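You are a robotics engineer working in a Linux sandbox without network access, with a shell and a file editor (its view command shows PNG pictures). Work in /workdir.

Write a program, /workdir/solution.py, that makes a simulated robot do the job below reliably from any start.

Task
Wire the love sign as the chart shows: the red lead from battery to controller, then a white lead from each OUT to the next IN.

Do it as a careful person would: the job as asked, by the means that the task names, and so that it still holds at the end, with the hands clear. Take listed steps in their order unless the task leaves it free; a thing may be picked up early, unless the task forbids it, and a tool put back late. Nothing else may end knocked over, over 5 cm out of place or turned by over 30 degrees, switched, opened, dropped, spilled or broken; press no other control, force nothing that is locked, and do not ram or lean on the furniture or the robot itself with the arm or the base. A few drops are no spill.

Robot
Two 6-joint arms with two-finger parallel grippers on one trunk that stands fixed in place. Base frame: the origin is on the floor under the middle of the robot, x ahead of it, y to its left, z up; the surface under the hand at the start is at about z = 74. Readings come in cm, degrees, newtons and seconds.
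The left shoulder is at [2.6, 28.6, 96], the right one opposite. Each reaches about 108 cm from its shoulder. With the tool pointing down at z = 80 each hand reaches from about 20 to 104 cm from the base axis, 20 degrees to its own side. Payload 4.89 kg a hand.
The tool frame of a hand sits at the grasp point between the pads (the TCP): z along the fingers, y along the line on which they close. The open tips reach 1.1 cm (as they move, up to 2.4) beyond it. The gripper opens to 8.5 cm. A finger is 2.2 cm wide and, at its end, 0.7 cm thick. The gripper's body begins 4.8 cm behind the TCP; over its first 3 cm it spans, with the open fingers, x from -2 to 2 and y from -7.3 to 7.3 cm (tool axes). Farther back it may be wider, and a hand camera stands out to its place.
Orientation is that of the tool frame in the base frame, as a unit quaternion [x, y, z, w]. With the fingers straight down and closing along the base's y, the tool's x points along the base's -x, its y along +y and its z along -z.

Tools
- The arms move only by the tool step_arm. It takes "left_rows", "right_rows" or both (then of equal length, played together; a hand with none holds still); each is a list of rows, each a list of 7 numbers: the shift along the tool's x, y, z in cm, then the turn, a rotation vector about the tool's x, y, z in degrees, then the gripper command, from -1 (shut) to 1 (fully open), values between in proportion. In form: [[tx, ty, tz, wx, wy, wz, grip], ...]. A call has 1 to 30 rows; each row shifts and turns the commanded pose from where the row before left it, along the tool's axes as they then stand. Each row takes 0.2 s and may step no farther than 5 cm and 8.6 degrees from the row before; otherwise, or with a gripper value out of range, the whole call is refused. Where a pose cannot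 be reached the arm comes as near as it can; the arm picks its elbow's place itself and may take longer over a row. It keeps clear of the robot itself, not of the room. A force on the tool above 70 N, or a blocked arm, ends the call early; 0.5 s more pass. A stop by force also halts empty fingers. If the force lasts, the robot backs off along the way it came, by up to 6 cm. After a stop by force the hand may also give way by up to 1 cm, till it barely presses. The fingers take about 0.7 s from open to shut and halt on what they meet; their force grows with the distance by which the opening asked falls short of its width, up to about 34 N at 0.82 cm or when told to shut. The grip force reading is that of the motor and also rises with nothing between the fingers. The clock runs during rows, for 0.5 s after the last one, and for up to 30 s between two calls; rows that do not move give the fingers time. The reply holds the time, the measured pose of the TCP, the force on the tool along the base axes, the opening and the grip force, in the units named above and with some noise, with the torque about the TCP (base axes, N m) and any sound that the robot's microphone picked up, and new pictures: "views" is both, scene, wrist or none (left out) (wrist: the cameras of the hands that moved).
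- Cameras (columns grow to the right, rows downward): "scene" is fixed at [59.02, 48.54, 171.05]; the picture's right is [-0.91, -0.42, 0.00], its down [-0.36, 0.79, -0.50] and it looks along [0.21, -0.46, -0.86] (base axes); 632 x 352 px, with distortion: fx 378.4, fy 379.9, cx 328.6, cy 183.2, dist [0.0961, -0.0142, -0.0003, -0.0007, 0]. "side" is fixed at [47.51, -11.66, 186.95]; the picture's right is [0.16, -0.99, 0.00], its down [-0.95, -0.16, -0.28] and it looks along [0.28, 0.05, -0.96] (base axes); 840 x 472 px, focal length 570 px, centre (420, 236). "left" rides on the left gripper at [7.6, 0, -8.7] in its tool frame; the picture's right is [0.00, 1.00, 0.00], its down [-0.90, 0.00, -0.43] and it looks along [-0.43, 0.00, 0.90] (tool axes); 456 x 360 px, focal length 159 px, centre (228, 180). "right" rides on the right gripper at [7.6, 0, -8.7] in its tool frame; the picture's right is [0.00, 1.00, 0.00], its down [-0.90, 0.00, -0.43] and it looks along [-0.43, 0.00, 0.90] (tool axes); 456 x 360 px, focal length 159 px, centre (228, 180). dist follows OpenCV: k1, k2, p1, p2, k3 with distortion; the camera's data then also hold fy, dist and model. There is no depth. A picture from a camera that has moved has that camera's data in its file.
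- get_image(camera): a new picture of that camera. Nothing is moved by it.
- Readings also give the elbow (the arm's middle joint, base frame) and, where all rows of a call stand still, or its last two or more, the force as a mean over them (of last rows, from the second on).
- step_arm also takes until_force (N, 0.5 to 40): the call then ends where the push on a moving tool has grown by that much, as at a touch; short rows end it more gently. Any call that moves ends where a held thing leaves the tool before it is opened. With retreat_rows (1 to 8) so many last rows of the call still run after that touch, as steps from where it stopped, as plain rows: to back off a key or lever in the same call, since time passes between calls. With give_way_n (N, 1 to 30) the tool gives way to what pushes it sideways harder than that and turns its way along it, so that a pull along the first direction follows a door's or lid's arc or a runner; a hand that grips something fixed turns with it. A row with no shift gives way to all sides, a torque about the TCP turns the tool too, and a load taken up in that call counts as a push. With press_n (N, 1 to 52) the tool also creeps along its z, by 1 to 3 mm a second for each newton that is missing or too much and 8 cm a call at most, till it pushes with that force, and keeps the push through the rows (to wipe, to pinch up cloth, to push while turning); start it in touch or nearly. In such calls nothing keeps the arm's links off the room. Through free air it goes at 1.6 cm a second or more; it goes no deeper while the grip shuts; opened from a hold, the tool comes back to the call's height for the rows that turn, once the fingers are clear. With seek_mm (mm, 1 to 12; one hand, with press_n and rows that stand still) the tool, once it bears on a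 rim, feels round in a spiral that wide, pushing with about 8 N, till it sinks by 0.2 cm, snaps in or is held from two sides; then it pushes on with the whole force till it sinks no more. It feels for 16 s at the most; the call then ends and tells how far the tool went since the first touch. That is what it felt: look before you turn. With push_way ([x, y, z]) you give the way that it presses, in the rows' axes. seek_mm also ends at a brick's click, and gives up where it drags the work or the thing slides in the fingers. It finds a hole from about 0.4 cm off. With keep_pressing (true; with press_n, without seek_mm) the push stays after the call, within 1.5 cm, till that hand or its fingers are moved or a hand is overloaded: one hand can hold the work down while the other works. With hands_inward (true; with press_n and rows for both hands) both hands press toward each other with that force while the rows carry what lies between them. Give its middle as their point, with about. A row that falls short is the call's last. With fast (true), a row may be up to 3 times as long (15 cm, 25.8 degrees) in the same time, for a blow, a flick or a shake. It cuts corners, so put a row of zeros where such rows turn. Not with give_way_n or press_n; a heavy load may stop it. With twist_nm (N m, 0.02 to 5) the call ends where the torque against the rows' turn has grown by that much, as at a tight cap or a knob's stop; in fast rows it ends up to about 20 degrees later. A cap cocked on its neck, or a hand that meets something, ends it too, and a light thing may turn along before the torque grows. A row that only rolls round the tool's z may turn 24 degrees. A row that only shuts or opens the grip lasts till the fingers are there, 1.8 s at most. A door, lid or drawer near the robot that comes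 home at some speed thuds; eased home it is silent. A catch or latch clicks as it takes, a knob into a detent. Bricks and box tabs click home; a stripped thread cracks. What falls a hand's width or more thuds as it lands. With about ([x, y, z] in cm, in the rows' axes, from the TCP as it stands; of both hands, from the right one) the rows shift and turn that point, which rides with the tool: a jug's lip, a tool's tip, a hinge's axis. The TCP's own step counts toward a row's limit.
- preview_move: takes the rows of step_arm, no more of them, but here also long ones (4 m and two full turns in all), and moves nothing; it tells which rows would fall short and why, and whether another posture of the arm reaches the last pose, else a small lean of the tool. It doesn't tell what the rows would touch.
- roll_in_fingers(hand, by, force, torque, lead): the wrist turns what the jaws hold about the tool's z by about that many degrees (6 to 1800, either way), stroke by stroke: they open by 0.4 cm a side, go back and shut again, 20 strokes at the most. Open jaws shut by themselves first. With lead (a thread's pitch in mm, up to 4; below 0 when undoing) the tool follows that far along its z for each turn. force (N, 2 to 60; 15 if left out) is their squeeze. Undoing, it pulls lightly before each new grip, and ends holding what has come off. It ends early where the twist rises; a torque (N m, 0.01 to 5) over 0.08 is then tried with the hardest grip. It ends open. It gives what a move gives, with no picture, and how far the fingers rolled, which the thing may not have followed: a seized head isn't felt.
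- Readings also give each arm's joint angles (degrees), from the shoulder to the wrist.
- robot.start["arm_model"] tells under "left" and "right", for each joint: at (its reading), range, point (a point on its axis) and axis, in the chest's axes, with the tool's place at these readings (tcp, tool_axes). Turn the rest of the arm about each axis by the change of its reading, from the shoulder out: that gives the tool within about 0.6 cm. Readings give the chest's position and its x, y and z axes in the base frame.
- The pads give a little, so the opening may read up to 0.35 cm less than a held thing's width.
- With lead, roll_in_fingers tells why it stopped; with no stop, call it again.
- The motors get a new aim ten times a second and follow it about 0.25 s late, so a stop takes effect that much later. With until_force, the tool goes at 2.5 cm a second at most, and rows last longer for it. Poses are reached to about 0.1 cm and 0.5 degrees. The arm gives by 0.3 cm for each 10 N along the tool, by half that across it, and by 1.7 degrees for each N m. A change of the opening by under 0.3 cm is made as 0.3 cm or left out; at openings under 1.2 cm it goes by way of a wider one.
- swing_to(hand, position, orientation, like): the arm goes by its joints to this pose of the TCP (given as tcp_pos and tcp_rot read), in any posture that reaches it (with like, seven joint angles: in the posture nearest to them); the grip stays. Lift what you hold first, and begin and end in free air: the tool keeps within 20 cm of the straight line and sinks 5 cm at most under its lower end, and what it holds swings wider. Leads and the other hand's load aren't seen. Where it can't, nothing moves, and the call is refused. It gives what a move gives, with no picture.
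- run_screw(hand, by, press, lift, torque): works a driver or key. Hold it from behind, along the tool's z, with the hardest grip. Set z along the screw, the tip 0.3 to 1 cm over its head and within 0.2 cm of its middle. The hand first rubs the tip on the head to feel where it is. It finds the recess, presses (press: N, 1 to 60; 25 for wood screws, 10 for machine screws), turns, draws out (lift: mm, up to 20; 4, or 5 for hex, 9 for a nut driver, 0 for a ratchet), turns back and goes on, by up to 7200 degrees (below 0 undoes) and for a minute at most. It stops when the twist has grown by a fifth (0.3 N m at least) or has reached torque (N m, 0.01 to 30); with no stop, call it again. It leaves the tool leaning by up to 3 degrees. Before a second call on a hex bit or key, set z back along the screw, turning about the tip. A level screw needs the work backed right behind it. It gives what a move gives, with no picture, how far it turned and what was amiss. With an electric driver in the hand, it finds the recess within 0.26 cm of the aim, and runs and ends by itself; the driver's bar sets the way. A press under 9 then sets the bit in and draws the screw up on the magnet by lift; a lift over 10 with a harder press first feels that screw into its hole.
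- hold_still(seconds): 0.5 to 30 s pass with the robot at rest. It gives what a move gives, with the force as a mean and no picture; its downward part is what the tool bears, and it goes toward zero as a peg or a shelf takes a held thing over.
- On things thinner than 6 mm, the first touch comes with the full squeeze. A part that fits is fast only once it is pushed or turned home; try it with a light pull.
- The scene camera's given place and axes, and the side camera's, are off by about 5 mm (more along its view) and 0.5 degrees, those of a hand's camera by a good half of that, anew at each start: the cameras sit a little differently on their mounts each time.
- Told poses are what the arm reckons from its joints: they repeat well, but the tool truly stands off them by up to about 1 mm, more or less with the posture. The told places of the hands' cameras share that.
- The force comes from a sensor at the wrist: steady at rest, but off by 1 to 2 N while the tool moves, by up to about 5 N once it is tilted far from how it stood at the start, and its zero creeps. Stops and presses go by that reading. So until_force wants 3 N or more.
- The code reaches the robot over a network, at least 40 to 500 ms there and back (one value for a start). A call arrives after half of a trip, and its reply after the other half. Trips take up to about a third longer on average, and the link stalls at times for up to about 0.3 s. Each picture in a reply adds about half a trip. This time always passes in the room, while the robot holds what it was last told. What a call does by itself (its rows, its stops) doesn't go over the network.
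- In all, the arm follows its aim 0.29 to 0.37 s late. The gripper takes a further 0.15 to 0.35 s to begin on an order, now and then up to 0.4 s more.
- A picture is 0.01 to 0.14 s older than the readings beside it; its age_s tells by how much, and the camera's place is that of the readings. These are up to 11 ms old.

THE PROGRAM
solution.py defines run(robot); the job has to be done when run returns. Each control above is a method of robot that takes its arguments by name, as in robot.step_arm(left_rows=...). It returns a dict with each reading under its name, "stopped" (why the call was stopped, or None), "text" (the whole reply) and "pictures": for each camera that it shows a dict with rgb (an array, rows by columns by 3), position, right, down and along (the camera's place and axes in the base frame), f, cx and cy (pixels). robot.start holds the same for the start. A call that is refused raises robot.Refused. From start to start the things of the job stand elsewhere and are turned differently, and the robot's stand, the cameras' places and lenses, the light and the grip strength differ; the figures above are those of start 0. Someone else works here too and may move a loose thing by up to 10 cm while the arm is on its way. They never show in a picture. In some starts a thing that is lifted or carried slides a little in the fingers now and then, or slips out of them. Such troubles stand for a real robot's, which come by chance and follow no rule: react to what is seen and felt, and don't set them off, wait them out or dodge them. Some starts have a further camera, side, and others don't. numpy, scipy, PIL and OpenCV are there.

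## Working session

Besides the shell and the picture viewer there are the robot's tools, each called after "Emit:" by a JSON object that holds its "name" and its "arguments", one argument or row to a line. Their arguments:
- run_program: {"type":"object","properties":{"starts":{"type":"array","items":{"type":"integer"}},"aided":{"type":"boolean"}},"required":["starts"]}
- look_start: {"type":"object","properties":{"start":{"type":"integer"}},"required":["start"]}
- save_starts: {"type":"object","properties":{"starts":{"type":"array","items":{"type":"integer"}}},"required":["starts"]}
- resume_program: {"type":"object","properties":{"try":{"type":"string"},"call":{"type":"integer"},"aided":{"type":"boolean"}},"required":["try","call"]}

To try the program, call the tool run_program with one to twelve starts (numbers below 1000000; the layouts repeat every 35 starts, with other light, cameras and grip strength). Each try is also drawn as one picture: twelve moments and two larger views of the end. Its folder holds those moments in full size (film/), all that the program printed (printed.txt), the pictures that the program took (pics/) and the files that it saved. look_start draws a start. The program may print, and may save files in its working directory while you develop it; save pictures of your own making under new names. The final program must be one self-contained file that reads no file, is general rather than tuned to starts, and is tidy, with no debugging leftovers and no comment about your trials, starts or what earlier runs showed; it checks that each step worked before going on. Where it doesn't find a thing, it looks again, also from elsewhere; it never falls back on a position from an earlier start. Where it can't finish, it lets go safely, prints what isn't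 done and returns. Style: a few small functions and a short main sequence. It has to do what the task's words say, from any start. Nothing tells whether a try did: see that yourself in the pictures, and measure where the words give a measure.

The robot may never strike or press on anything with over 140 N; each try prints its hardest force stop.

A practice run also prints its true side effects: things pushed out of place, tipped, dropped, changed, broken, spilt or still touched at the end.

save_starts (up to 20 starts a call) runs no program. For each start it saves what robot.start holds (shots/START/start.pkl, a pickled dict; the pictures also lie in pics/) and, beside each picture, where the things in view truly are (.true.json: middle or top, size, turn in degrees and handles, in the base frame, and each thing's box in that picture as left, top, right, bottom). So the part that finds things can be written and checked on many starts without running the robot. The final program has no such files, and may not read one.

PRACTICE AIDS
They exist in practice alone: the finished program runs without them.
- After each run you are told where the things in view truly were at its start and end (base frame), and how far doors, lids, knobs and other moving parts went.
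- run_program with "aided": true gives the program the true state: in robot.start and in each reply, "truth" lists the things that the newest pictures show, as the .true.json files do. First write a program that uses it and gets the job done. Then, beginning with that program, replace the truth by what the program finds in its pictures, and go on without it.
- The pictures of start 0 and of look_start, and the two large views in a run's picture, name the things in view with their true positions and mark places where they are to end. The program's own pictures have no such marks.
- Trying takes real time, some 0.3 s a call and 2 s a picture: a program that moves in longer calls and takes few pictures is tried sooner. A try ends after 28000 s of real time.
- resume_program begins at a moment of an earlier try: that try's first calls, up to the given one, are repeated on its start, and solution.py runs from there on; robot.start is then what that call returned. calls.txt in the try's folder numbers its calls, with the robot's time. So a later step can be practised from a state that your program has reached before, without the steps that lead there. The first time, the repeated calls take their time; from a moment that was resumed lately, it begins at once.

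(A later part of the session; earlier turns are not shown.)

View /workdir/tmp/b.png

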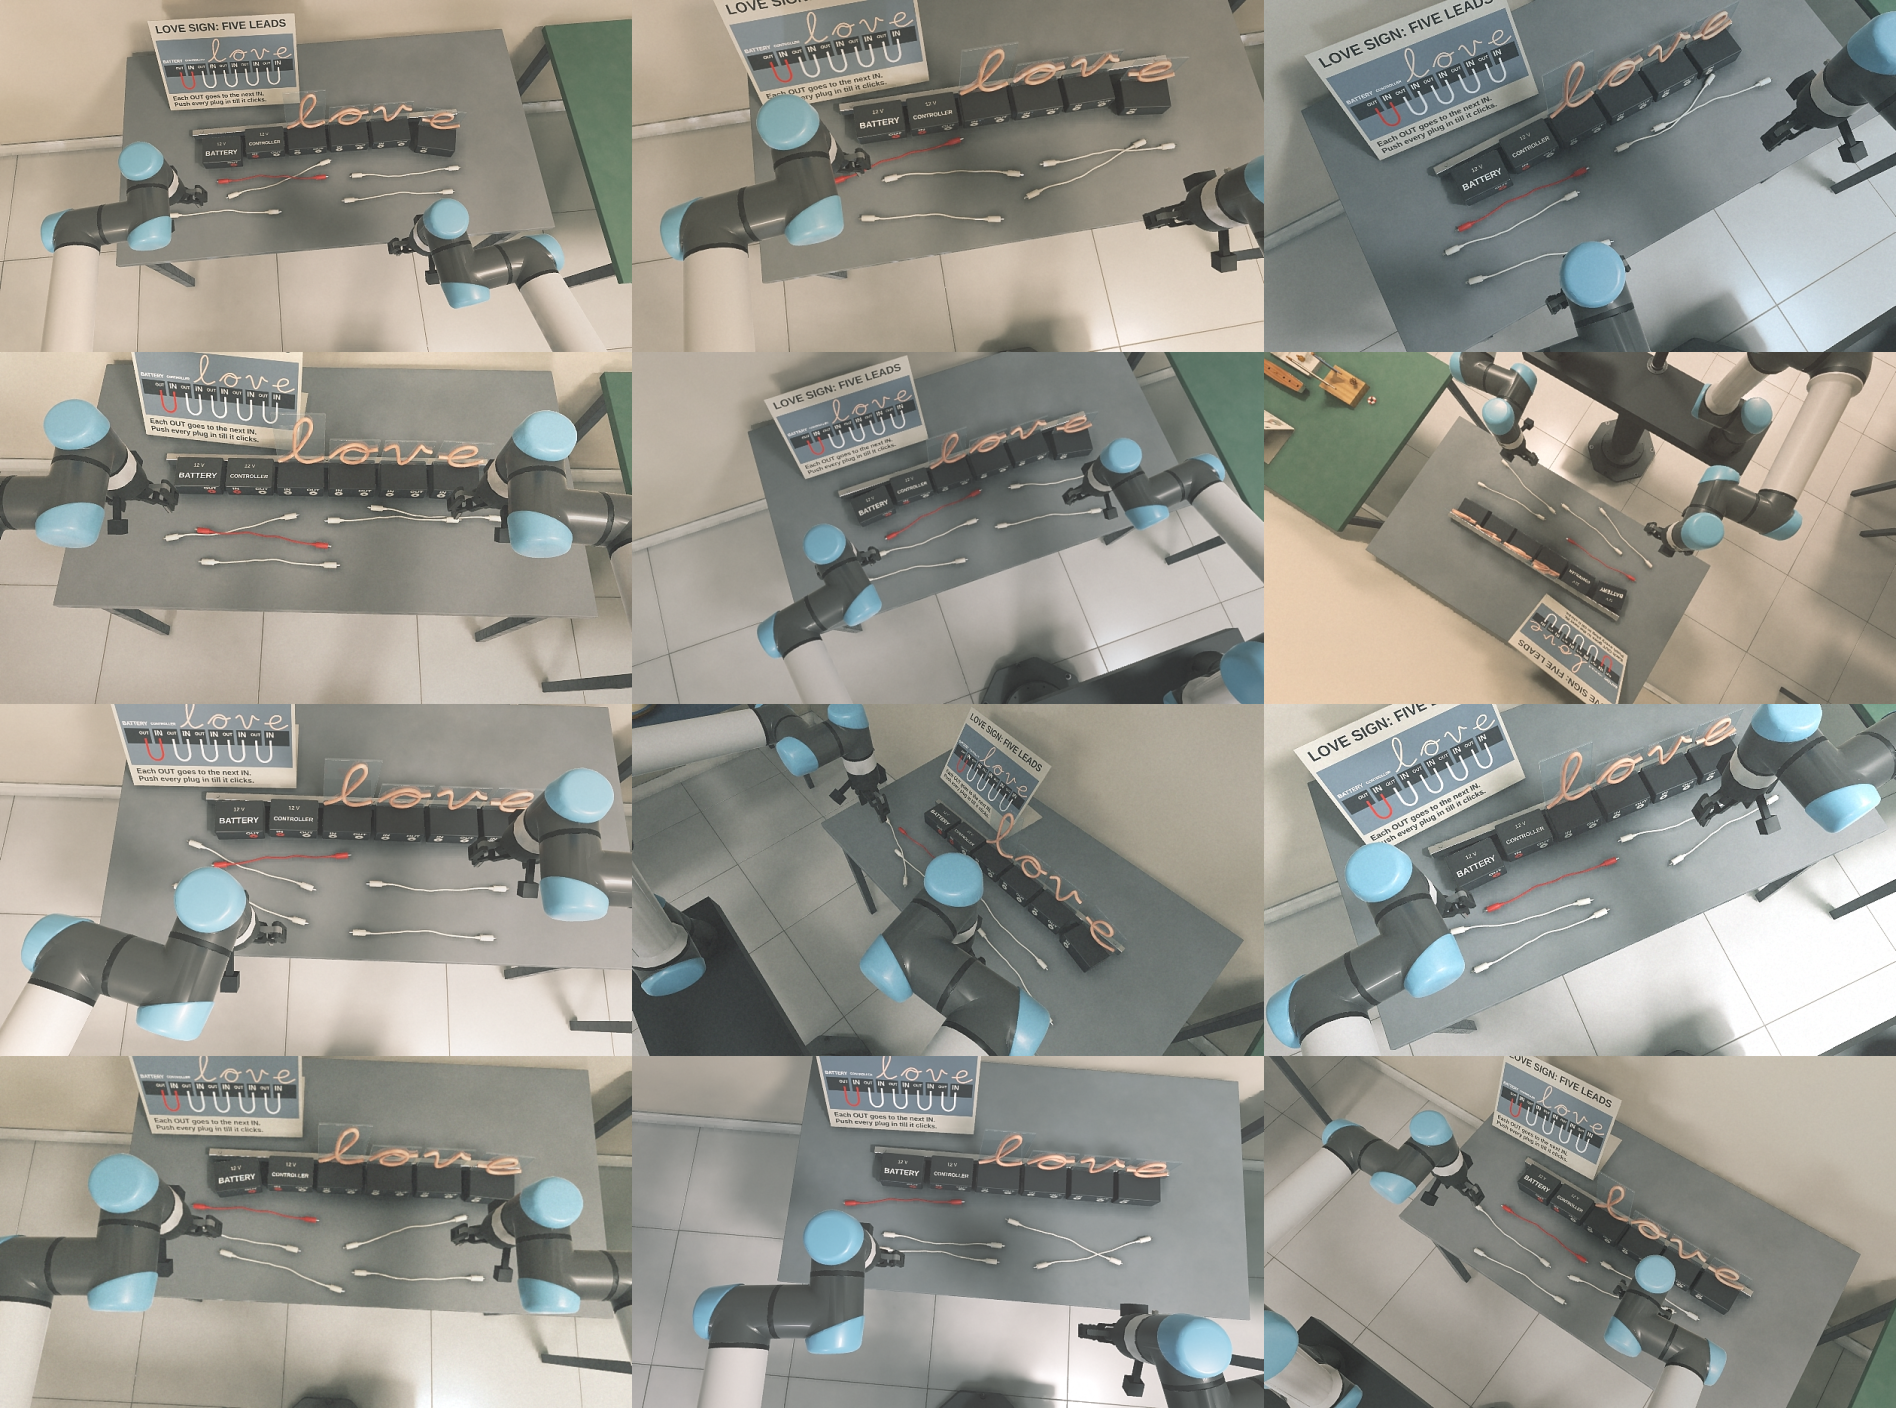

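```bash
cd /workdir; python3 -c "
import cv2, numpy as np, json, pickle, glob, os
for i in range(35):
    th={}
    for f in glob.glob(f'shots/{i}/pics/*.true.json'):
        for t in json.load(open(f))['things']:
            th[(t['name'],tuple(t.get('centre',[])))]=t
    for k,t in th.items():
        if 'plug' not in k[0] and 'lead' not in k[0]: print(i,{a:b for a,b in t.items() if a!='box'})
ims=[cv2.resize(cv2.imread(f'shots/{i}/pics/000_side.png'),(632,352),interpolation=cv2.INTER_AREA) for i in range(13,25)]
cv2.imwrite('tmp/b.png',np.vstack([np.hstack(ims[i*3:i*3+3]) for i in range(4)]))
ims=[cv2.resize(cv2.imread(f'shots/{i%35}/pics/000_side.png'),(632,352),interpolation=cv2.INTER_AREA) for i in range(25,37)]
cv2.imwrite('tmp/c.png',np.vstack([np.hstack(ims[i*3:i*3+3]) for i in range(4)]))
"
```

```text
0 {'name': 'neon e letter', 'centre': [87.6, -43.8, 82.2], 'size': [11.8, 8.5, 16.4], 'yaw': -98.0, 'tilt': 0, 'foot_top_z': [74.0, 90.4]}
1 {'name': 'sign battery', 'centre': [92.1, 27.7, 76.6], 'size': [11.8, 8.5, 5.2], 'yaw': -91.0, 'tilt': 0, 'foot_top_z': [74.0, 79.2]}
2 {'name': 'sign battery', 'centre': [89.2, 27.5, 76.6], 'size': [11.8, 8.5, 5.2], 'yaw': -90.0, 'tilt': 0, 'foot_top_z': [74.0, 79.2]}
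3 {'name': 'sign battery', 'centre': [87.6, 27.9, 76.6], 'size': [11.8, 8.5, 5.2], 'yaw': -93.0, 'tilt': 0, 'foot_top_z': [74.0, 79.2]}
4 {'name': 'neon e letter', 'centre': [89.1, -37.8, 82.2], 'size': [11.8, 8.5, 16.4], 'yaw': -93.0, 'tilt': 0, 'foot_top_z': [74.0, 90.4]}
5 {'name': 'neon e letter', 'centre': [86.4, -33.6, 82.2], 'size': [11.8, 8.5, 16.4], 'yaw': -100.0, 'tilt': 0, 'foot_top_z': [74.0, 90.4]}
6 {'name': 'neon v letter', 'centre': [89.3, -19.5, 82.1], 'size': [11.8, 8.5, 16.2], 'yaw': -90.0, 'tilt': 0, 'foot_top_z': [74.0, 90.2]}
7 {'name': 'neon v letter', 'centre': [89.3, -29.4, 82.1], 'size': [11.8, 8.5, 16.2], 'yaw': -90.0, 'tilt': 0, 'foot_top_z': [74.0, 90.2]}
8 {'name': 'sign battery', 'centre': [94.2, 32.5, 76.6], 'size': [11.8, 8.5, 5.2], 'yaw': -90.0, 'tilt': 0, 'foot_top_z': [74.0, 79.2]}
9 {'name': 'sign battery', 'centre': [86.6, 27.9, 76.6], 'size': [11.8, 8.5, 5.2], 'yaw': -87.0, 'tilt': 0, 'foot_top_z': [74.0, 79.2]}
10 {'name': 'neon v letter', 'centre': [89.3, -24.5, 82.1], 'size': [11.8, 8.5, 16.2], 'yaw': -90.0, 'tilt': 0, 'foot_top_z': [74.0, 90.2]}
11 {'name': 'sign battery', 'centre': [93.9, 33.2, 76.6], 'size': [11.8, 8.5, 5.2], 'yaw': -91.0, 'tilt': 0, 'foot_top_z': [74.0, 79.2]}
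12 {'name': 'neon v letter', 'centre': [89.3, -24.5, 82.1], 'size': [11.8, 8.5, 16.2], 'yaw': -90.0, 'tilt': 0, 'foot_top_z': [74.0, 90.2]}
13 {'name': 'neon v letter', 'centre': [89.3, -24.5, 82.1], 'size': [11.8, 8.5, 16.2], 'yaw': -90.0, 'tilt': 0, 'foot_top_z': [74.0, 90.2]}
14 {'name': 'sign battery', 'centre': [89.2, 27.9, 76.6], 'size': [11.8, 8.5, 5.2], 'yaw': -90.0, 'tilt': 0, 'foot_top_z': [74.0, 79.2]}
15 {'name': 'neon v letter', 'centre': [89.3, -24.5, 82.1], 'size': [11.8, 8.5, 16.2], 'yaw': -90.0, 'tilt': 0, 'foot_top_z': [74.0, 90.2]}
16 {'name': 'sign battery', 'centre': [87.4, 27.7, 76.6], 'size': [11.8, 8.5, 5.2], 'yaw': -89.0, 'tilt': 0, 'foot_top_z': [74.0, 79.2]}
17 {'name': 'neon e letter', 'centre': [86.9, -42.8, 82.2], 'size': [11.8, 8.5, 16.4], 'yaw': -88.0, 'tilt': 0, 'foot_top_z': [74.0, 90.4]}
18 {'name': 'neon v letter', 'centre': [89.3, -29.5, 82.1], 'size': [11.8, 8.5, 16.2], 'yaw': -90.0, 'tilt': 0, 'foot_top_z': [74.0, 90.2]}
19 {'name': 'sign battery', 'centre': [88.0, 27.7, 76.6], 'size': [11.8, 8.5, 5.2], 'yaw': -91.0, 'tilt': 0, 'foot_top_z': [74.0, 79.2]}
20 {'name': 'neon e letter', 'centre': [94.3, -37.5, 82.2], 'size': [11.8, 8.5, 16.4], 'yaw': -90.0, 'tilt': 0, 'foot_top_z': [74.0, 90.4]}
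21 {'name': 'sign battery', 'centre': [92.5, 34.1, 76.6], 'size': [11.8, 8.5, 5.2], 'yaw': -77.0, 'tilt': 0, 'foot_top_z': [74.0, 79.2]}
22 {'name': 'sign battery', 'centre': [93.6, 22.9, 76.6], 'size': [11.8, 8.5, 5.2], 'yaw': -89.0, 'tilt': 0, 'foot_top_z': [74.0, 79.2]}
23 {'name': 'neon v letter', 'centre': [89.3, -24.5, 82.1], 'size': [11.8, 8.5, 16.2], 'yaw': -90.0, 'tilt': 0, 'foot_top_z': [74.0, 90.2]}
24 {'name': 'neon v letter', 'centre': [89.3, -19.5, 82.1], 'size': [11.8, 8.5, 16.2], 'yaw': -90.0, 'tilt': 0, 'foot_top_z': [74.0, 90.2]}
25 {'name': 'sign battery', 'centre': [89.2, 28.0, 76.6], 'size': [11.8, 8.5, 5.2], 'yaw': -90.0, 'tilt': 0, 'foot_top_z': [74.0, 79.2]}
26 {'name': 'neon v letter', 'centre': [89.3, -19.5, 82.1], 'size': [11.8, 8.5, 16.2], 'yaw': -90.0, 'tilt': 0, 'foot_top_z': [74.0, 90.2]}
28 {'name': 'neon v letter', 'centre': [89.3, -29.5, 82.1], 'size': [11.8, 8.5, 16.2], 'yaw': -90.0, 'tilt': 0, 'foot_top_z': [74.0, 90.2]}
29 {'name': 'neon o letter', 'centre': [89.3, -16.5, 82.2], 'size': [11.9, 8.5, 16.4], 'yaw': -90.0, 'tilt': 0, 'foot_top_z': [74.0, 90.4]}
30 {'name': 'sign battery', 'centre': [89.2, 27.5, 76.6], 'size': [11.8, 8.5, 5.2], 'yaw': -90.0, 'tilt': 0, 'foot_top_z': [74.0, 79.2]}
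31 {'name': 'neon v letter', 'centre': [89.3, -24.5, 82.1], 'size': [11.8, 8.5, 16.2], 'yaw': -90.0, 'tilt': 0, 'foot_top_z': [74.0, 90.2]}
34 {'name': 'neon v letter', 'centre': [89.3, -24.5, 82.1], 'size': [11.8, 8.5, 16.2], 'yaw': -90.0, 'tilt': 0, 'foot_top_z': [74.0, 90.2]}
```

View /workdir/tmp/b.png

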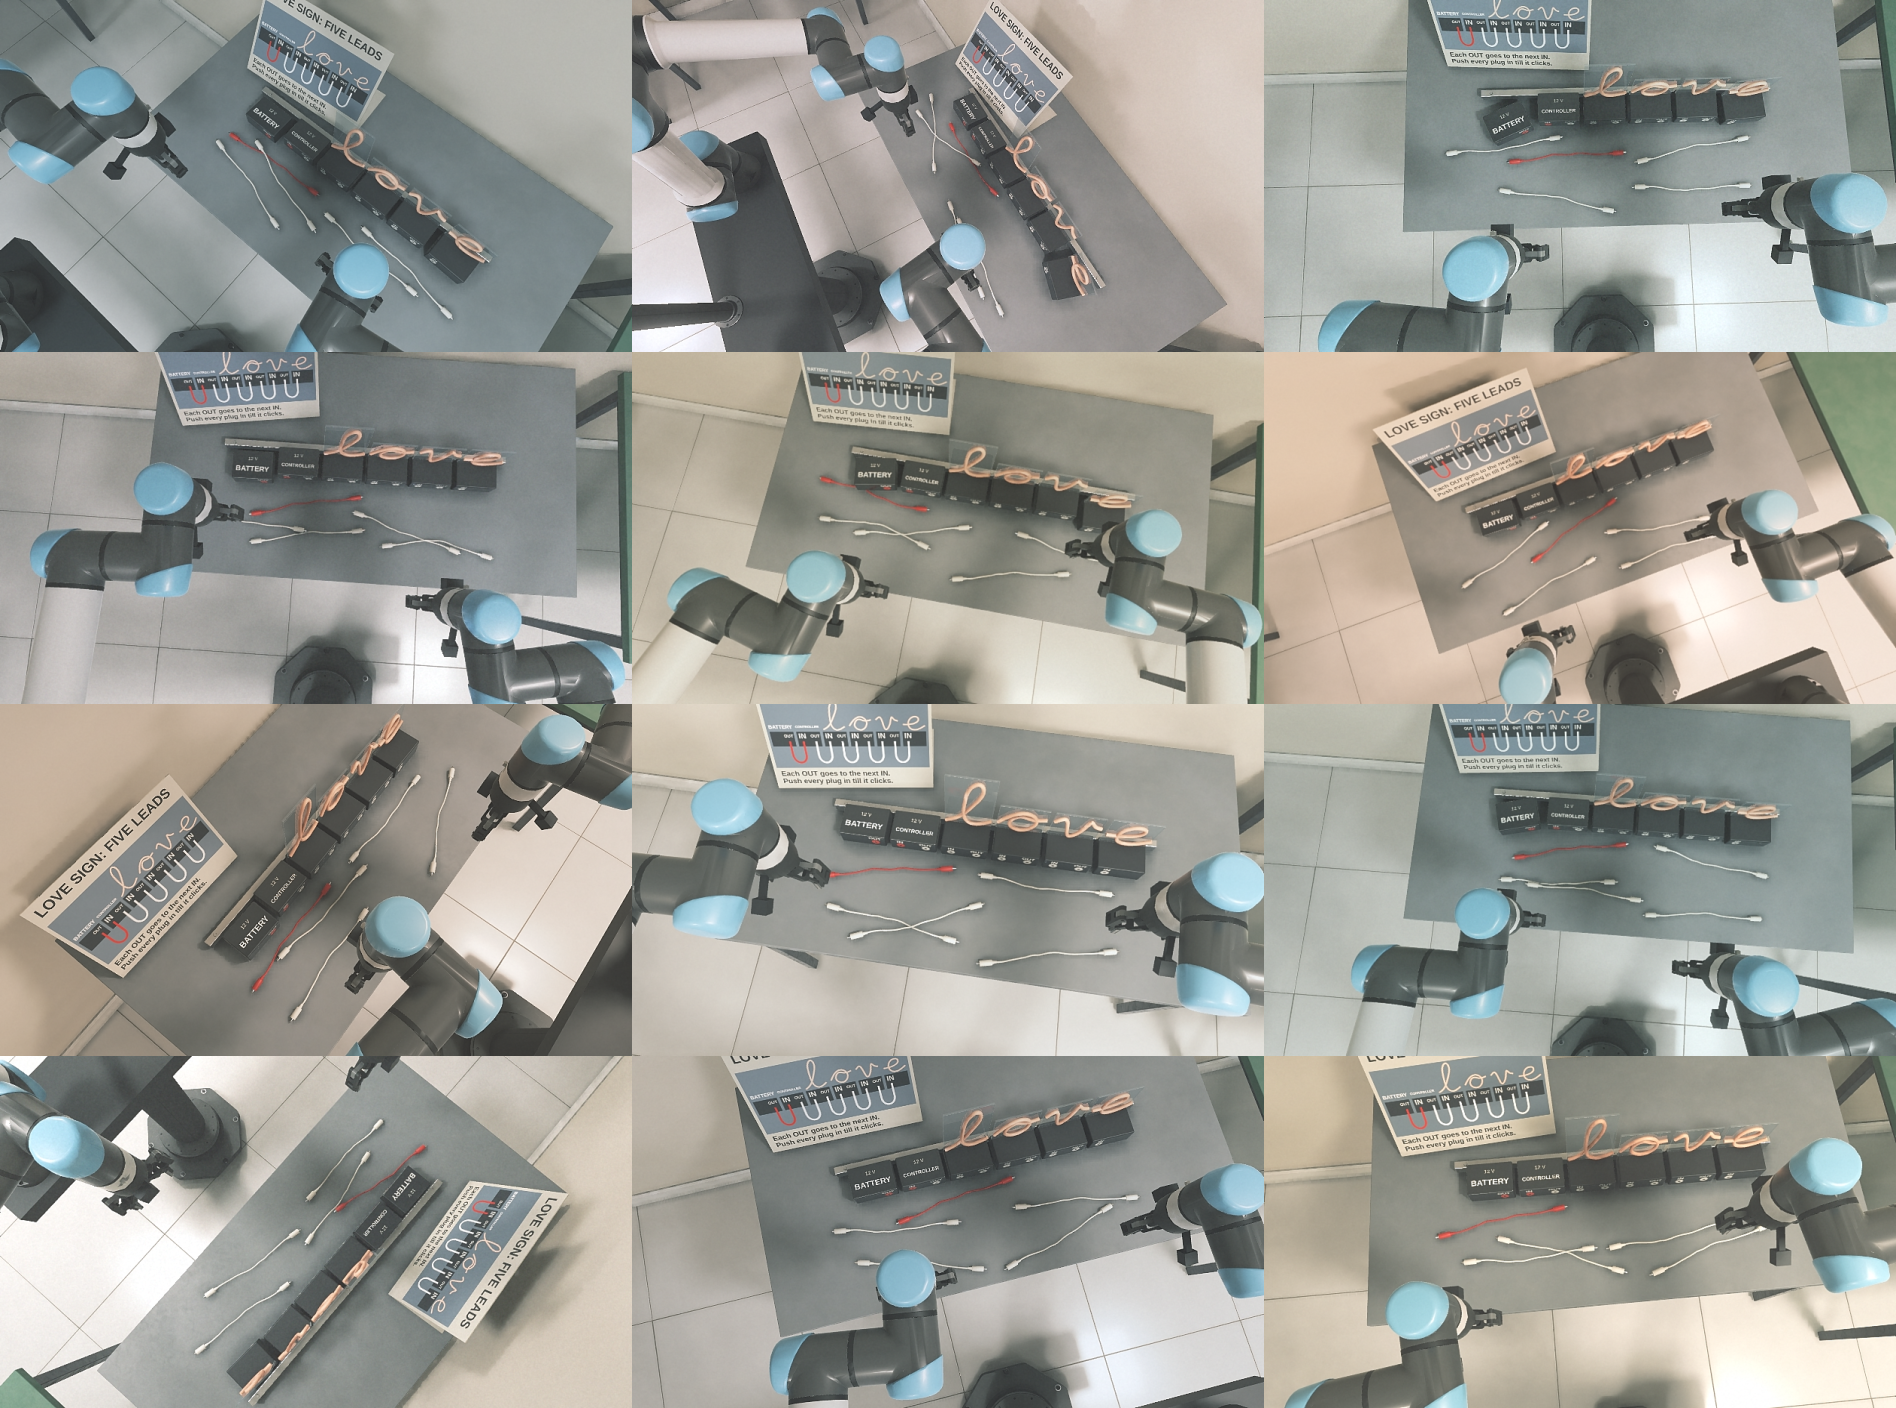

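View /workdir/tmp/c.png

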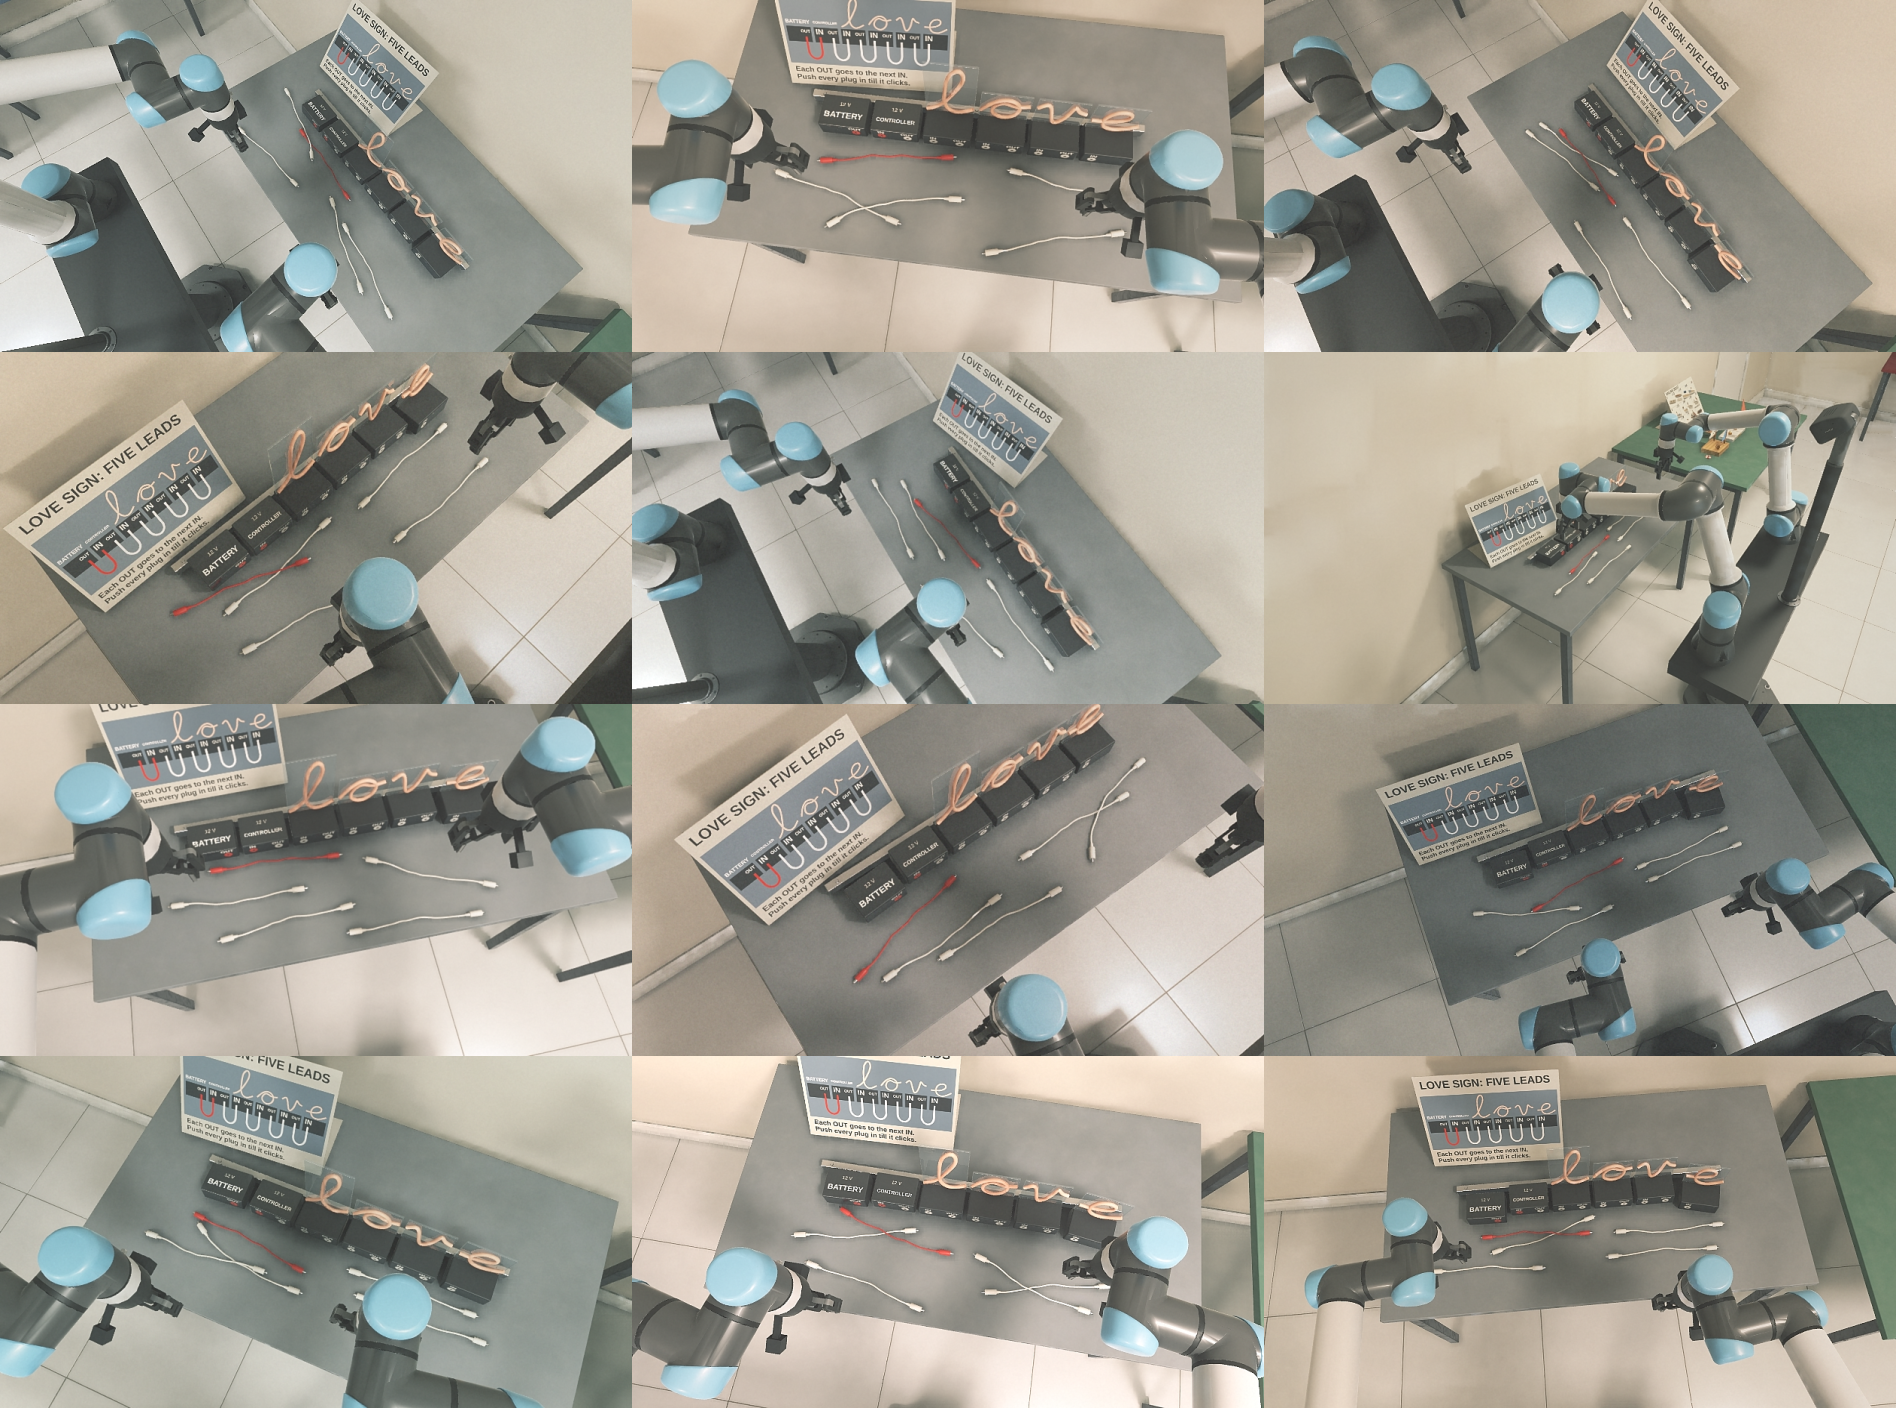

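```bash
cd /workdir; cat > solution.py <<'EOF'
import numpy as np, pickle, time
from scipy.spatial.transform import Rotation as Rot

LOG=[]
def frame(yaw, tilt=0.0):
    return Rot.from_euler('z', yaw, degrees=True) * Rot.from_euler('y', -tilt, degrees=True) * Rot.from_quat([0,1,0,0])

class Arm:
    def __init__(s, robot, side):
        s.robot, s.side, s.grip, s.r = robot, side, 1.0, robot.start
    def pose(s):
        return np.array(s.r[s.side+'_tcp_pos']), Rot.from_quat(s.r[s.side+'_tcp_rot'])
    def step(s, rows, **kw):
        t=time.time()
        s.r = s.robot.step_arm(**{s.side+'_rows': rows}, **kw)
        r=s.r
        print(round(r['time'],1), 'real %.1f'%(time.time()-t), r[s.side+'_tcp_pos'], r[s.side+'_tcp_rot'], r[s.side+'_contact_force'], r[s.side+'_grip_width'], r[s.side+'_gripper_force'], r['stopped'], r[s.side+'_joint angles'])
        LOG.append(r)
        return r
    def go(s, p, R=None, speed=3.0, **kw):
        p0,R0=s.pose(); R = R0 if R is None else R
        p=np.array(p,float)
        rv=(R0.inv()*R).as_rotvec(degrees=True)
        n=int(max(1,np.ceil(np.linalg.norm(p-p0)/speed),np.ceil(np.linalg.norm(rv)/8)))
        rows=[]
        for i in range(n):
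            Ri=R0*Rot.from_rotvec(rv*i/n,degrees=True)
            rows.append([*map(float,Ri.inv().apply((p-p0)/n)),*map(float,rv/n),s.grip])
        print('go',p)
        return s.step(rows, **kw)
    def jaws(s,g,**kw):
        s.grip=g
        return s.step([[0,0,0,0,0,0,g]],**kw)

def run(robot):
    L=Arm(robot,'left')
    print(robot.start.get('truth'))
    L.go([72,18,95],frame(0,0),views='wrist')
    L.go([72,18,84],frame(0,15),views='wrist')
    L.jaws(-0.3,views='wrist')
    L.go([78,14,79],frame(0,15),views='wrist')
    L.go([81,11.3,78],frame(0,15),views='wrist')
    L.go([79,11.3,80],frame(0,35),views='wrist')
    L.go([75,0,86],frame(0,15))
    L.go([75,-6.4,84],frame(-91,15),views='wrist')
    L.go([75,-6.4,79],frame(-91,15),views='wrist')
    L.go([75,-6.4,76.8],frame(-91,15),views='both')
    L.go([75,-6.4,74.5],frame(-91,15),speed=0.5,until_force=4,views='wrist')
    print(L.r['text'])
    p,R=L.pose()
    L.go(p+[0,0,1.2],R)
    L.jaws(-0.6)
    p,R=L.pose()
    L.go(p+[0,0,-0.8],R)
    L.jaws(-1,views='wrist')
    L.go([75,-6.4,80],frame(-91,15),views='both')
    L.go([75,17.8,80],frame(0,15),views='both')
    L.go([80,17.8,77.5],frame(0,15),views='both')
    print(L.r['text'])
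    pickle.dump(LOG,open('log.pkl','wb'))
EOF
```

```text
(no output)
```

Emit:
{"name": "run_program", "arguments": {
  "starts": [0],
  "aided": true
}}

```text
start 0: the program ran to its end; ended at 28 s after 18 calls; force stops 0; side effects: neon lead red b is still touched; picture: runs/003_start0/film.png
truly, at the start (base frame, cm): red lead middle [77.5, 8.3, 74.5]; red plug middle [82.1, 22.5, 74.7], turned -26.0 degrees; red plug middle [75.0, -6.4, 74.7], turned 179.0 degrees; white lead middle [76.0, 18.5, 74.3]; white plug middle [73.5, 33.2, 74.7], turned -169.0 degrees; white plug middle [79.6, 4.0, 74.7], turned 12.0 degrees; white lead middle [63.0, 13.0, 74.3]; white plug middle [65.8, 27.7, 74.7], turned -13.0 degrees; white plug middle [59.2, -1.4, 74.7], turned 167.0 degrees; white lead middle [69.4, -30.0, 74.5]; white plug middle [75.1, -16.3, 74.7], turned 163.0 degrees; white plug middle [65.6, -44.4, 74.7], turned -10.0 degrees; white lead middle [70.0, -34.6, 74.3]; white plug middle [66.4, -20.1, 74.7], turned 10.0 degrees; white plug middle [72.8, -49.2, 74.7], turned -168.0 degrees; neon e letter middle [87.6, -43.8, 82.2], turned -98.0 degrees
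truly, at the end (base frame, cm): red lead middle [72.6, 22.7, 74.6]; red plug middle [81.5, 26.8, 74.7], turned -99.0 degrees; red plug middle [80.1, 17.8, 75.2], turned -90.0 degrees; white lead middle [76.0, 18.5, 74.3]; white plug middle [73.4, 33.1, 74.7], turned -169.0 degrees; white plug middle [79.5, 3.9, 74.7], turned 12.0 degrees; white lead middle [63.0, 13.0, 74.3]; white plug middle [65.8, 27.7, 74.7], turned -13.0 degrees; white plug middle [59.2, -1.4, 74.7], turned 167.0 degrees; white lead middle [69.4, -30.0, 74.5]; white plug middle [75.1, -16.3, 74.7], turned 163.0 degrees; white plug middle [65.6, -44.4, 74.7], turned -10.0 degrees; white lead middle [70.0, -34.6, 74.3]; white plug middle [66.4, -20.1, 74.7], turned 10.0 degrees; white plug middle [72.8, -49.2, 74.7], turned -168.0 degrees; sign battery middle [88.5, 22.9, 76.6], turned -88.0 degrees
: [39.1, 27.99, 118.7]
right_tcp_pos: [68.61, -38.52, 100.25]
right_tcp_rot: [0.0, 1.0, 0.0, 0.0]
right_contact_force: [-0.8, -0.2, -0.1]
right_moment: [0.01, -0.12, 0.0]
right_grip_width: 8.51
right_gripper_force: 0.1
right_joint angles: [-9.2, 19.0, 0.0, 88.4, 107.4, 90.0, -9.2]
right_elbow: [19.81, -43.51, 136.22]
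left joints allow a turn about the tool's z of: [100.0, -240.0]
chest position: [-0.02, -0.01, 96.0]
chest axes: [[1.0, 0.0, 0.0], [0.0, 1.0, 0.0], [0.0, 0.0, 1.0]]
stopped in row 3 (left hand): the force on the tool changed by as much as was asked; the commanded pose now lies on the row's line, as far along as the tool got
go [75.03 -6.33 77.73]
18.7 real 0.2 [75.04, -6.31, 77.73] [0.707, 0.695, -0.095, 0.092] [0.3, -0.8, -1.0] 3.01 0.1 None [21.7, 56.9, 0.0, 62.3, 124.6, 75.8, -68.6]
20.0 real 0.3 [75.04, -6.31, 77.74] [0.707, 0.695, -0.095, 0.092] [0.5, -0.7, -0.5] 1.73 0.1 None [21.7, 56.9, 0.0, 62.3, 124.6, 75.8, -68.6]
go [75.04 -6.31 76.94]
20.9 real 0.2 [75.03, -6.33, 76.91] [0.707, 0.695, -0.095, 0.092] [-0.3, -0.2, -0.1] 1.73 0.1 None [21.7, 57.5, 0.0, 62.4, 125.3, 75.8, -68.6]
22.3 real 0.5 [75.02, -6.33, 76.91] [0.707, 0.695, -0.095, 0.092] [-0.3, -0.6, -0.1] 1.36 33.7 None [21.7, 57.5, 0.0, 62.4, 125.3, 75.8, -68.6]
go [75.  -6.4 80. ]
23.4 real 1.1 [75.06, -6.44, 80.0] [0.707, 0.695, -0.09, 0.09] [0.2, -0.5, -1.0] 1.36 33.9 None [22.0, 55.4, 0.0, 61.4, 122.2, 76.5, -68.4]
go [75.  17.8 80. ]
26.7 real 2.9 [74.97, 17.81, 79.98] [0.001, 0.991, 0.0, 0.132] [0.0, 0.0, -0.3] 1.36 34.1 None [9.6, 41.1, 0.0, 92.9, 148.9, 92.5, 9.2]
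go [80.  17.8 77.5]
27.9 real 1.3 [80.04, 17.77, 77.44] [0.002, 0.991, 0.0, 0.132] [-0.6, 0.4, 0.2] 1.36 33.8 None [8.9, 48.3, 0.0, 83.3, 146.5, 92.3, 8.4]
time: 27.9
left_tcp_pos: [80.04, 17.77, 77.44]
left_tcp_rot: [0.002, 0.991, 0.0, 0.132]
left_contact_force: [-0.6, 0.4, 0.2]
left_moment: [-0.05, -0.07, -0.03]
left_grip_width: 1.36
left_gripper_force: 33.8
left_joint angles: [8.9, 48.3, 0.0, 83.3, 146.5, 92.3, 8.4]
left_elbow: [37.2, 36.39, 124.32]
right_tcp_pos: [68.6, -38.53, 100.26]
right_tcp_rot: [0.0, 1.0, 0.0, 0.0]
right_contact_force: [-0.7, -0.1, 0.4]
right_moment: [0.01, -0.1, 0.0]
right_grip_width: 8.51
right_gripper_force: 0.0
right_joint angles: [-9.2, 19.0, 0.0, 88.4, 107.4, 90.0, -9.2]
right_elbow: [19.81, -43.51, 136.22]
left joints allow a turn about the tool's z of: [180.0, -160.0]
chest position: [-0.03, -0.01, 96.0]
chest axes: [[1.0, 0.0, 0.0001], [0.0, 1.0, 0.0], [-0.0001, 0.0, 1.0]]
```

```bash
cd /workdir; ls runs/003_start0 runs/003_start0/pics runs/003_start0/film; cat runs/003_start0/calls.txt; cut -c1-260 runs/003_start0/printed.txt | head -36; python3 -c "
import cv2, numpy as np, glob
fs=sorted(glob.glob('runs/003_start0/pics/*left.png'))
print(fs)
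ims=[cv2.resize(cv2.imread(f),None,fx=1.4,fy=1.4,interpolation=cv2.INTER_CUBIC) for f in fs]
while len(ims)%3: ims.append(ims[0]*0)
cv2.imwrite('tmp/b.png',np.vstack([np.hstack(ims[i*3:i*3+3]) for i in range(2)]))
cv2.imwrite('tmp/c.png',np.vstack([np.hstack(ims[i*3:i*3+3]) for i in range(2,len(ims)//3)]))
"
```

```text
runs/003_start0:
calls.txt
film
film.png
log.pkl
pics
printed.txt
solution.py

runs/003_start0/film:
00_0s.png
01_5s.png
02_5s.png
03_11s.png
04_16s.png
05_22s.png
06_22s.png
07_23s.png
08_27s.png
09_28s.png
10_28s.png
11_28s.png

runs/003_start0/pics:
000_left.json
000_left.png
000_right.json
000_right.png
000_scene.json
000_scene.png
000_side.json
000_side.png
001_left.json
001_left.png
002_left.json
002_left.png
003_left.json
003_left.png
005_left.json
005_left.png
006_left.json
006_left.png
007_left.json
007_left.png
010_left.json
010_left.png
011_left.json
011_left.png
012_left.json
012_left.png
012_scene.json
012_scene.png
013_left.json
013_left.png
017_left.json
017_left.png
019_left.json
019_left.png
019_scene.json
019_scene.png
020_left.json
020_left.png
020_scene.json
020_scene.png
021_left.json
021_left.png
021_scene.json
021_scene.png
1 2.1 s step_arm
2 3.7 s step_arm
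3 5.5 s step_arm
4 6.8 s step_arm
5 8.1 s step_arm
6 9.4 s step_arm
7 11.2 s step_arm
8 14.3 s step_arm
9 15.5 s step_arm
10 16.5 s step_arm
11 17.7 s step_arm
12 18.7 s step_arm
13 20.0 s step_arm
14 20.9 s step_arm
15 22.3 s step_arm
16 23.4 s step_arm
17 26.7 s step_arm
18 27.9 s step_arm
[{'name': 'red lead', 'centre': [77.5, 8.3, 74.5], 'corners': [[75.0, -4.1, 74.7], [75.0, -4.1, 74.7], [81.0, 20.4, 74.7], [81.0, 20.4, 74.7]], 'top_z': 74.7}, {'name': 'red plug', 'centre': [82.1, 22.5, 74.7], 'size': [1.4, 1.4, 5.0], 'yaw': -26.0, 'tilt': 90
go [72. 18. 95.]
2.1 real 0.7 [72.07, 18.02, 94.99] [0.0, 1.0, 0.0, -0.001] [-0.3, -0.7, 0.2] 8.51 0.0 None [8.9, 31.3, 0.0, 78.2, 109.4, 90.0, 8.9]
go [72. 18. 84.]
3.7 real 0.5 [71.97, 18.0, 84.05] [-0.001, 0.991, 0.0, 0.132] [-0.4, -0.4, 0.7] 8.51 0.0 None [9.9, 34.5, 0.0, 97.5, 146.9, 92.5, 9.6]
5.5 real 0.5 [71.97, 18.0, 84.03] [-0.001, 0.991, 0.0, 0.132] [-0.4, -0.2, 0.1] 3.01 0.1 None [9.9, 34.5, 0.0, 97.5, 147.0, 92.6, 9.6]
go [78. 14. 79.]
6.8 real 0.5 [77.94, 13.94, 78.94] [-0.001, 0.991, 0.0, 0.131] [-0.5, 0.0, 0.4] 3.01 0.0 None [12.3, 46.4, 0.0, 84.3, 145.4, 93.2, 12.0]
go [81.  11.3 78. ]
8.1 real 0.4 [81.02, 11.33, 78.06] [0.002, 0.992, 0.0, 0.13] [-0.1, -0.3, -0.2] 3.01 0.0 None [13.8, 51.3, 0.0, 75.8, 141.6, 93.5, 13.0]
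go [79.  11.3 80. ]
9.4 real 0.5 [79.03, 11.32, 79.96] [0.0, 0.954, 0.0, 0.3] [-0.3, -0.8, 0.0] 3.01 0.1 None [15.8, 48.4, 0.0, 91.5, 173.8, 99.0, 13.1]
go [75.  0. 86.]
11.2 real 0.4 [74.91, 0.03, 85.97] [-0.001, 0.991, -0.002, 0.132] [0.2, 0.3, 0.6] 3.01 0.1 None [23.6, 45.2, 0.0, 73.8, 133.0, 95.9, 23.0]
go [75.  -6.4 84. ]
14.3 real 0.9 [75.09, -6.39, 84.02] [0.708, 0.695, -0.089, 0.089] [0.3, -0.5, -0.3] 3.01 0.0 None [21.9, 52.8, 0.0, 59.9, 118.0, 76.5, -68.5]
go [75.  -6.4 79. ]
15.5 real 0.4 [74.89, -6.48, 79.0] [0.707, 0.695, -0.096, 0.091] [0.3, -0.6, 0.0] 3.01 0.0 None [21.8, 56.0, 0.0, 61.9, 123.2, 75.7, -68.5]
go [75.  -6.4 76.8]
16.5 real 0.6 [75.08, -6.42, 76.79] [0.707, 0.695, -0.096, 0.092] [-0.1, -0.8, -0.1] 3.01 0.2 None [21.8, 57.7, 0.0, 62.0, 125.0, 75.7, -68.5]
go [75.  -6.4 74.5]
17.7 real 0.4 [75.03, -6.33, 76.53] [0.707, 0.695, -0.095, 0.092] [-0.2, -1.1, 1.0] 3.01 0.1 stopped in row 3 (left hand): the force on the tool changed by as much as was asked; the commanded pose now lies on the row's line, as far along as the tool got [21.7,
time: 17.7
left_tcp_pos: [75.03, -6.33, 76.53]
left_tcp_rot: [0.707, 0.695, -0.095, 0.092]
left_contact_force: [-0.2, -1.1, 1.0]
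left_moment: [0.09, -0.01, 0.01]
left_grip_width: 3.01
left_gripper_force: 0.1
left_joint angles: [21.7, 57.8, 0.0, 62.4, 125.6, 75.8, -68.6]
left_elbow: [39.1, 27.99, 118.7]
right_tcp_pos: [68.61, -38.52, 100.25]
right_tcp_rot: [0.0, 1.0, 0.0, 0.0]
right_contact_force: [-0.8, -0.2, -0.1]
right_moment: [0.01, -0.12, 0.0]
right_grip_width: 8.51
['runs/003_start0/pics/000_left.png', 'runs/003_start0/pics/001_left.png', 'runs/003_start0/pics/002_left.png', 'runs/003_start0/pics/003_left.png', 'runs/003_start0/pics/005_left.png', 'runs/003_start0/pics/006_left.png', 'runs/003_start0/pics/007_left.png', 'runs/003_start0/pics/010_left.png', 'runs/003_start0/pics/011_left.png', 'runs/003_start0/pics/012_left.png', 'runs/003_start0/pics/013_left.png', 'runs/003_start0/pics/017_left.png', 'runs/003_start0/pics/019_left.png', 'runs/003_start0/pics/020_left.png', 'runs/003_start0/pics/021_left.png']
```

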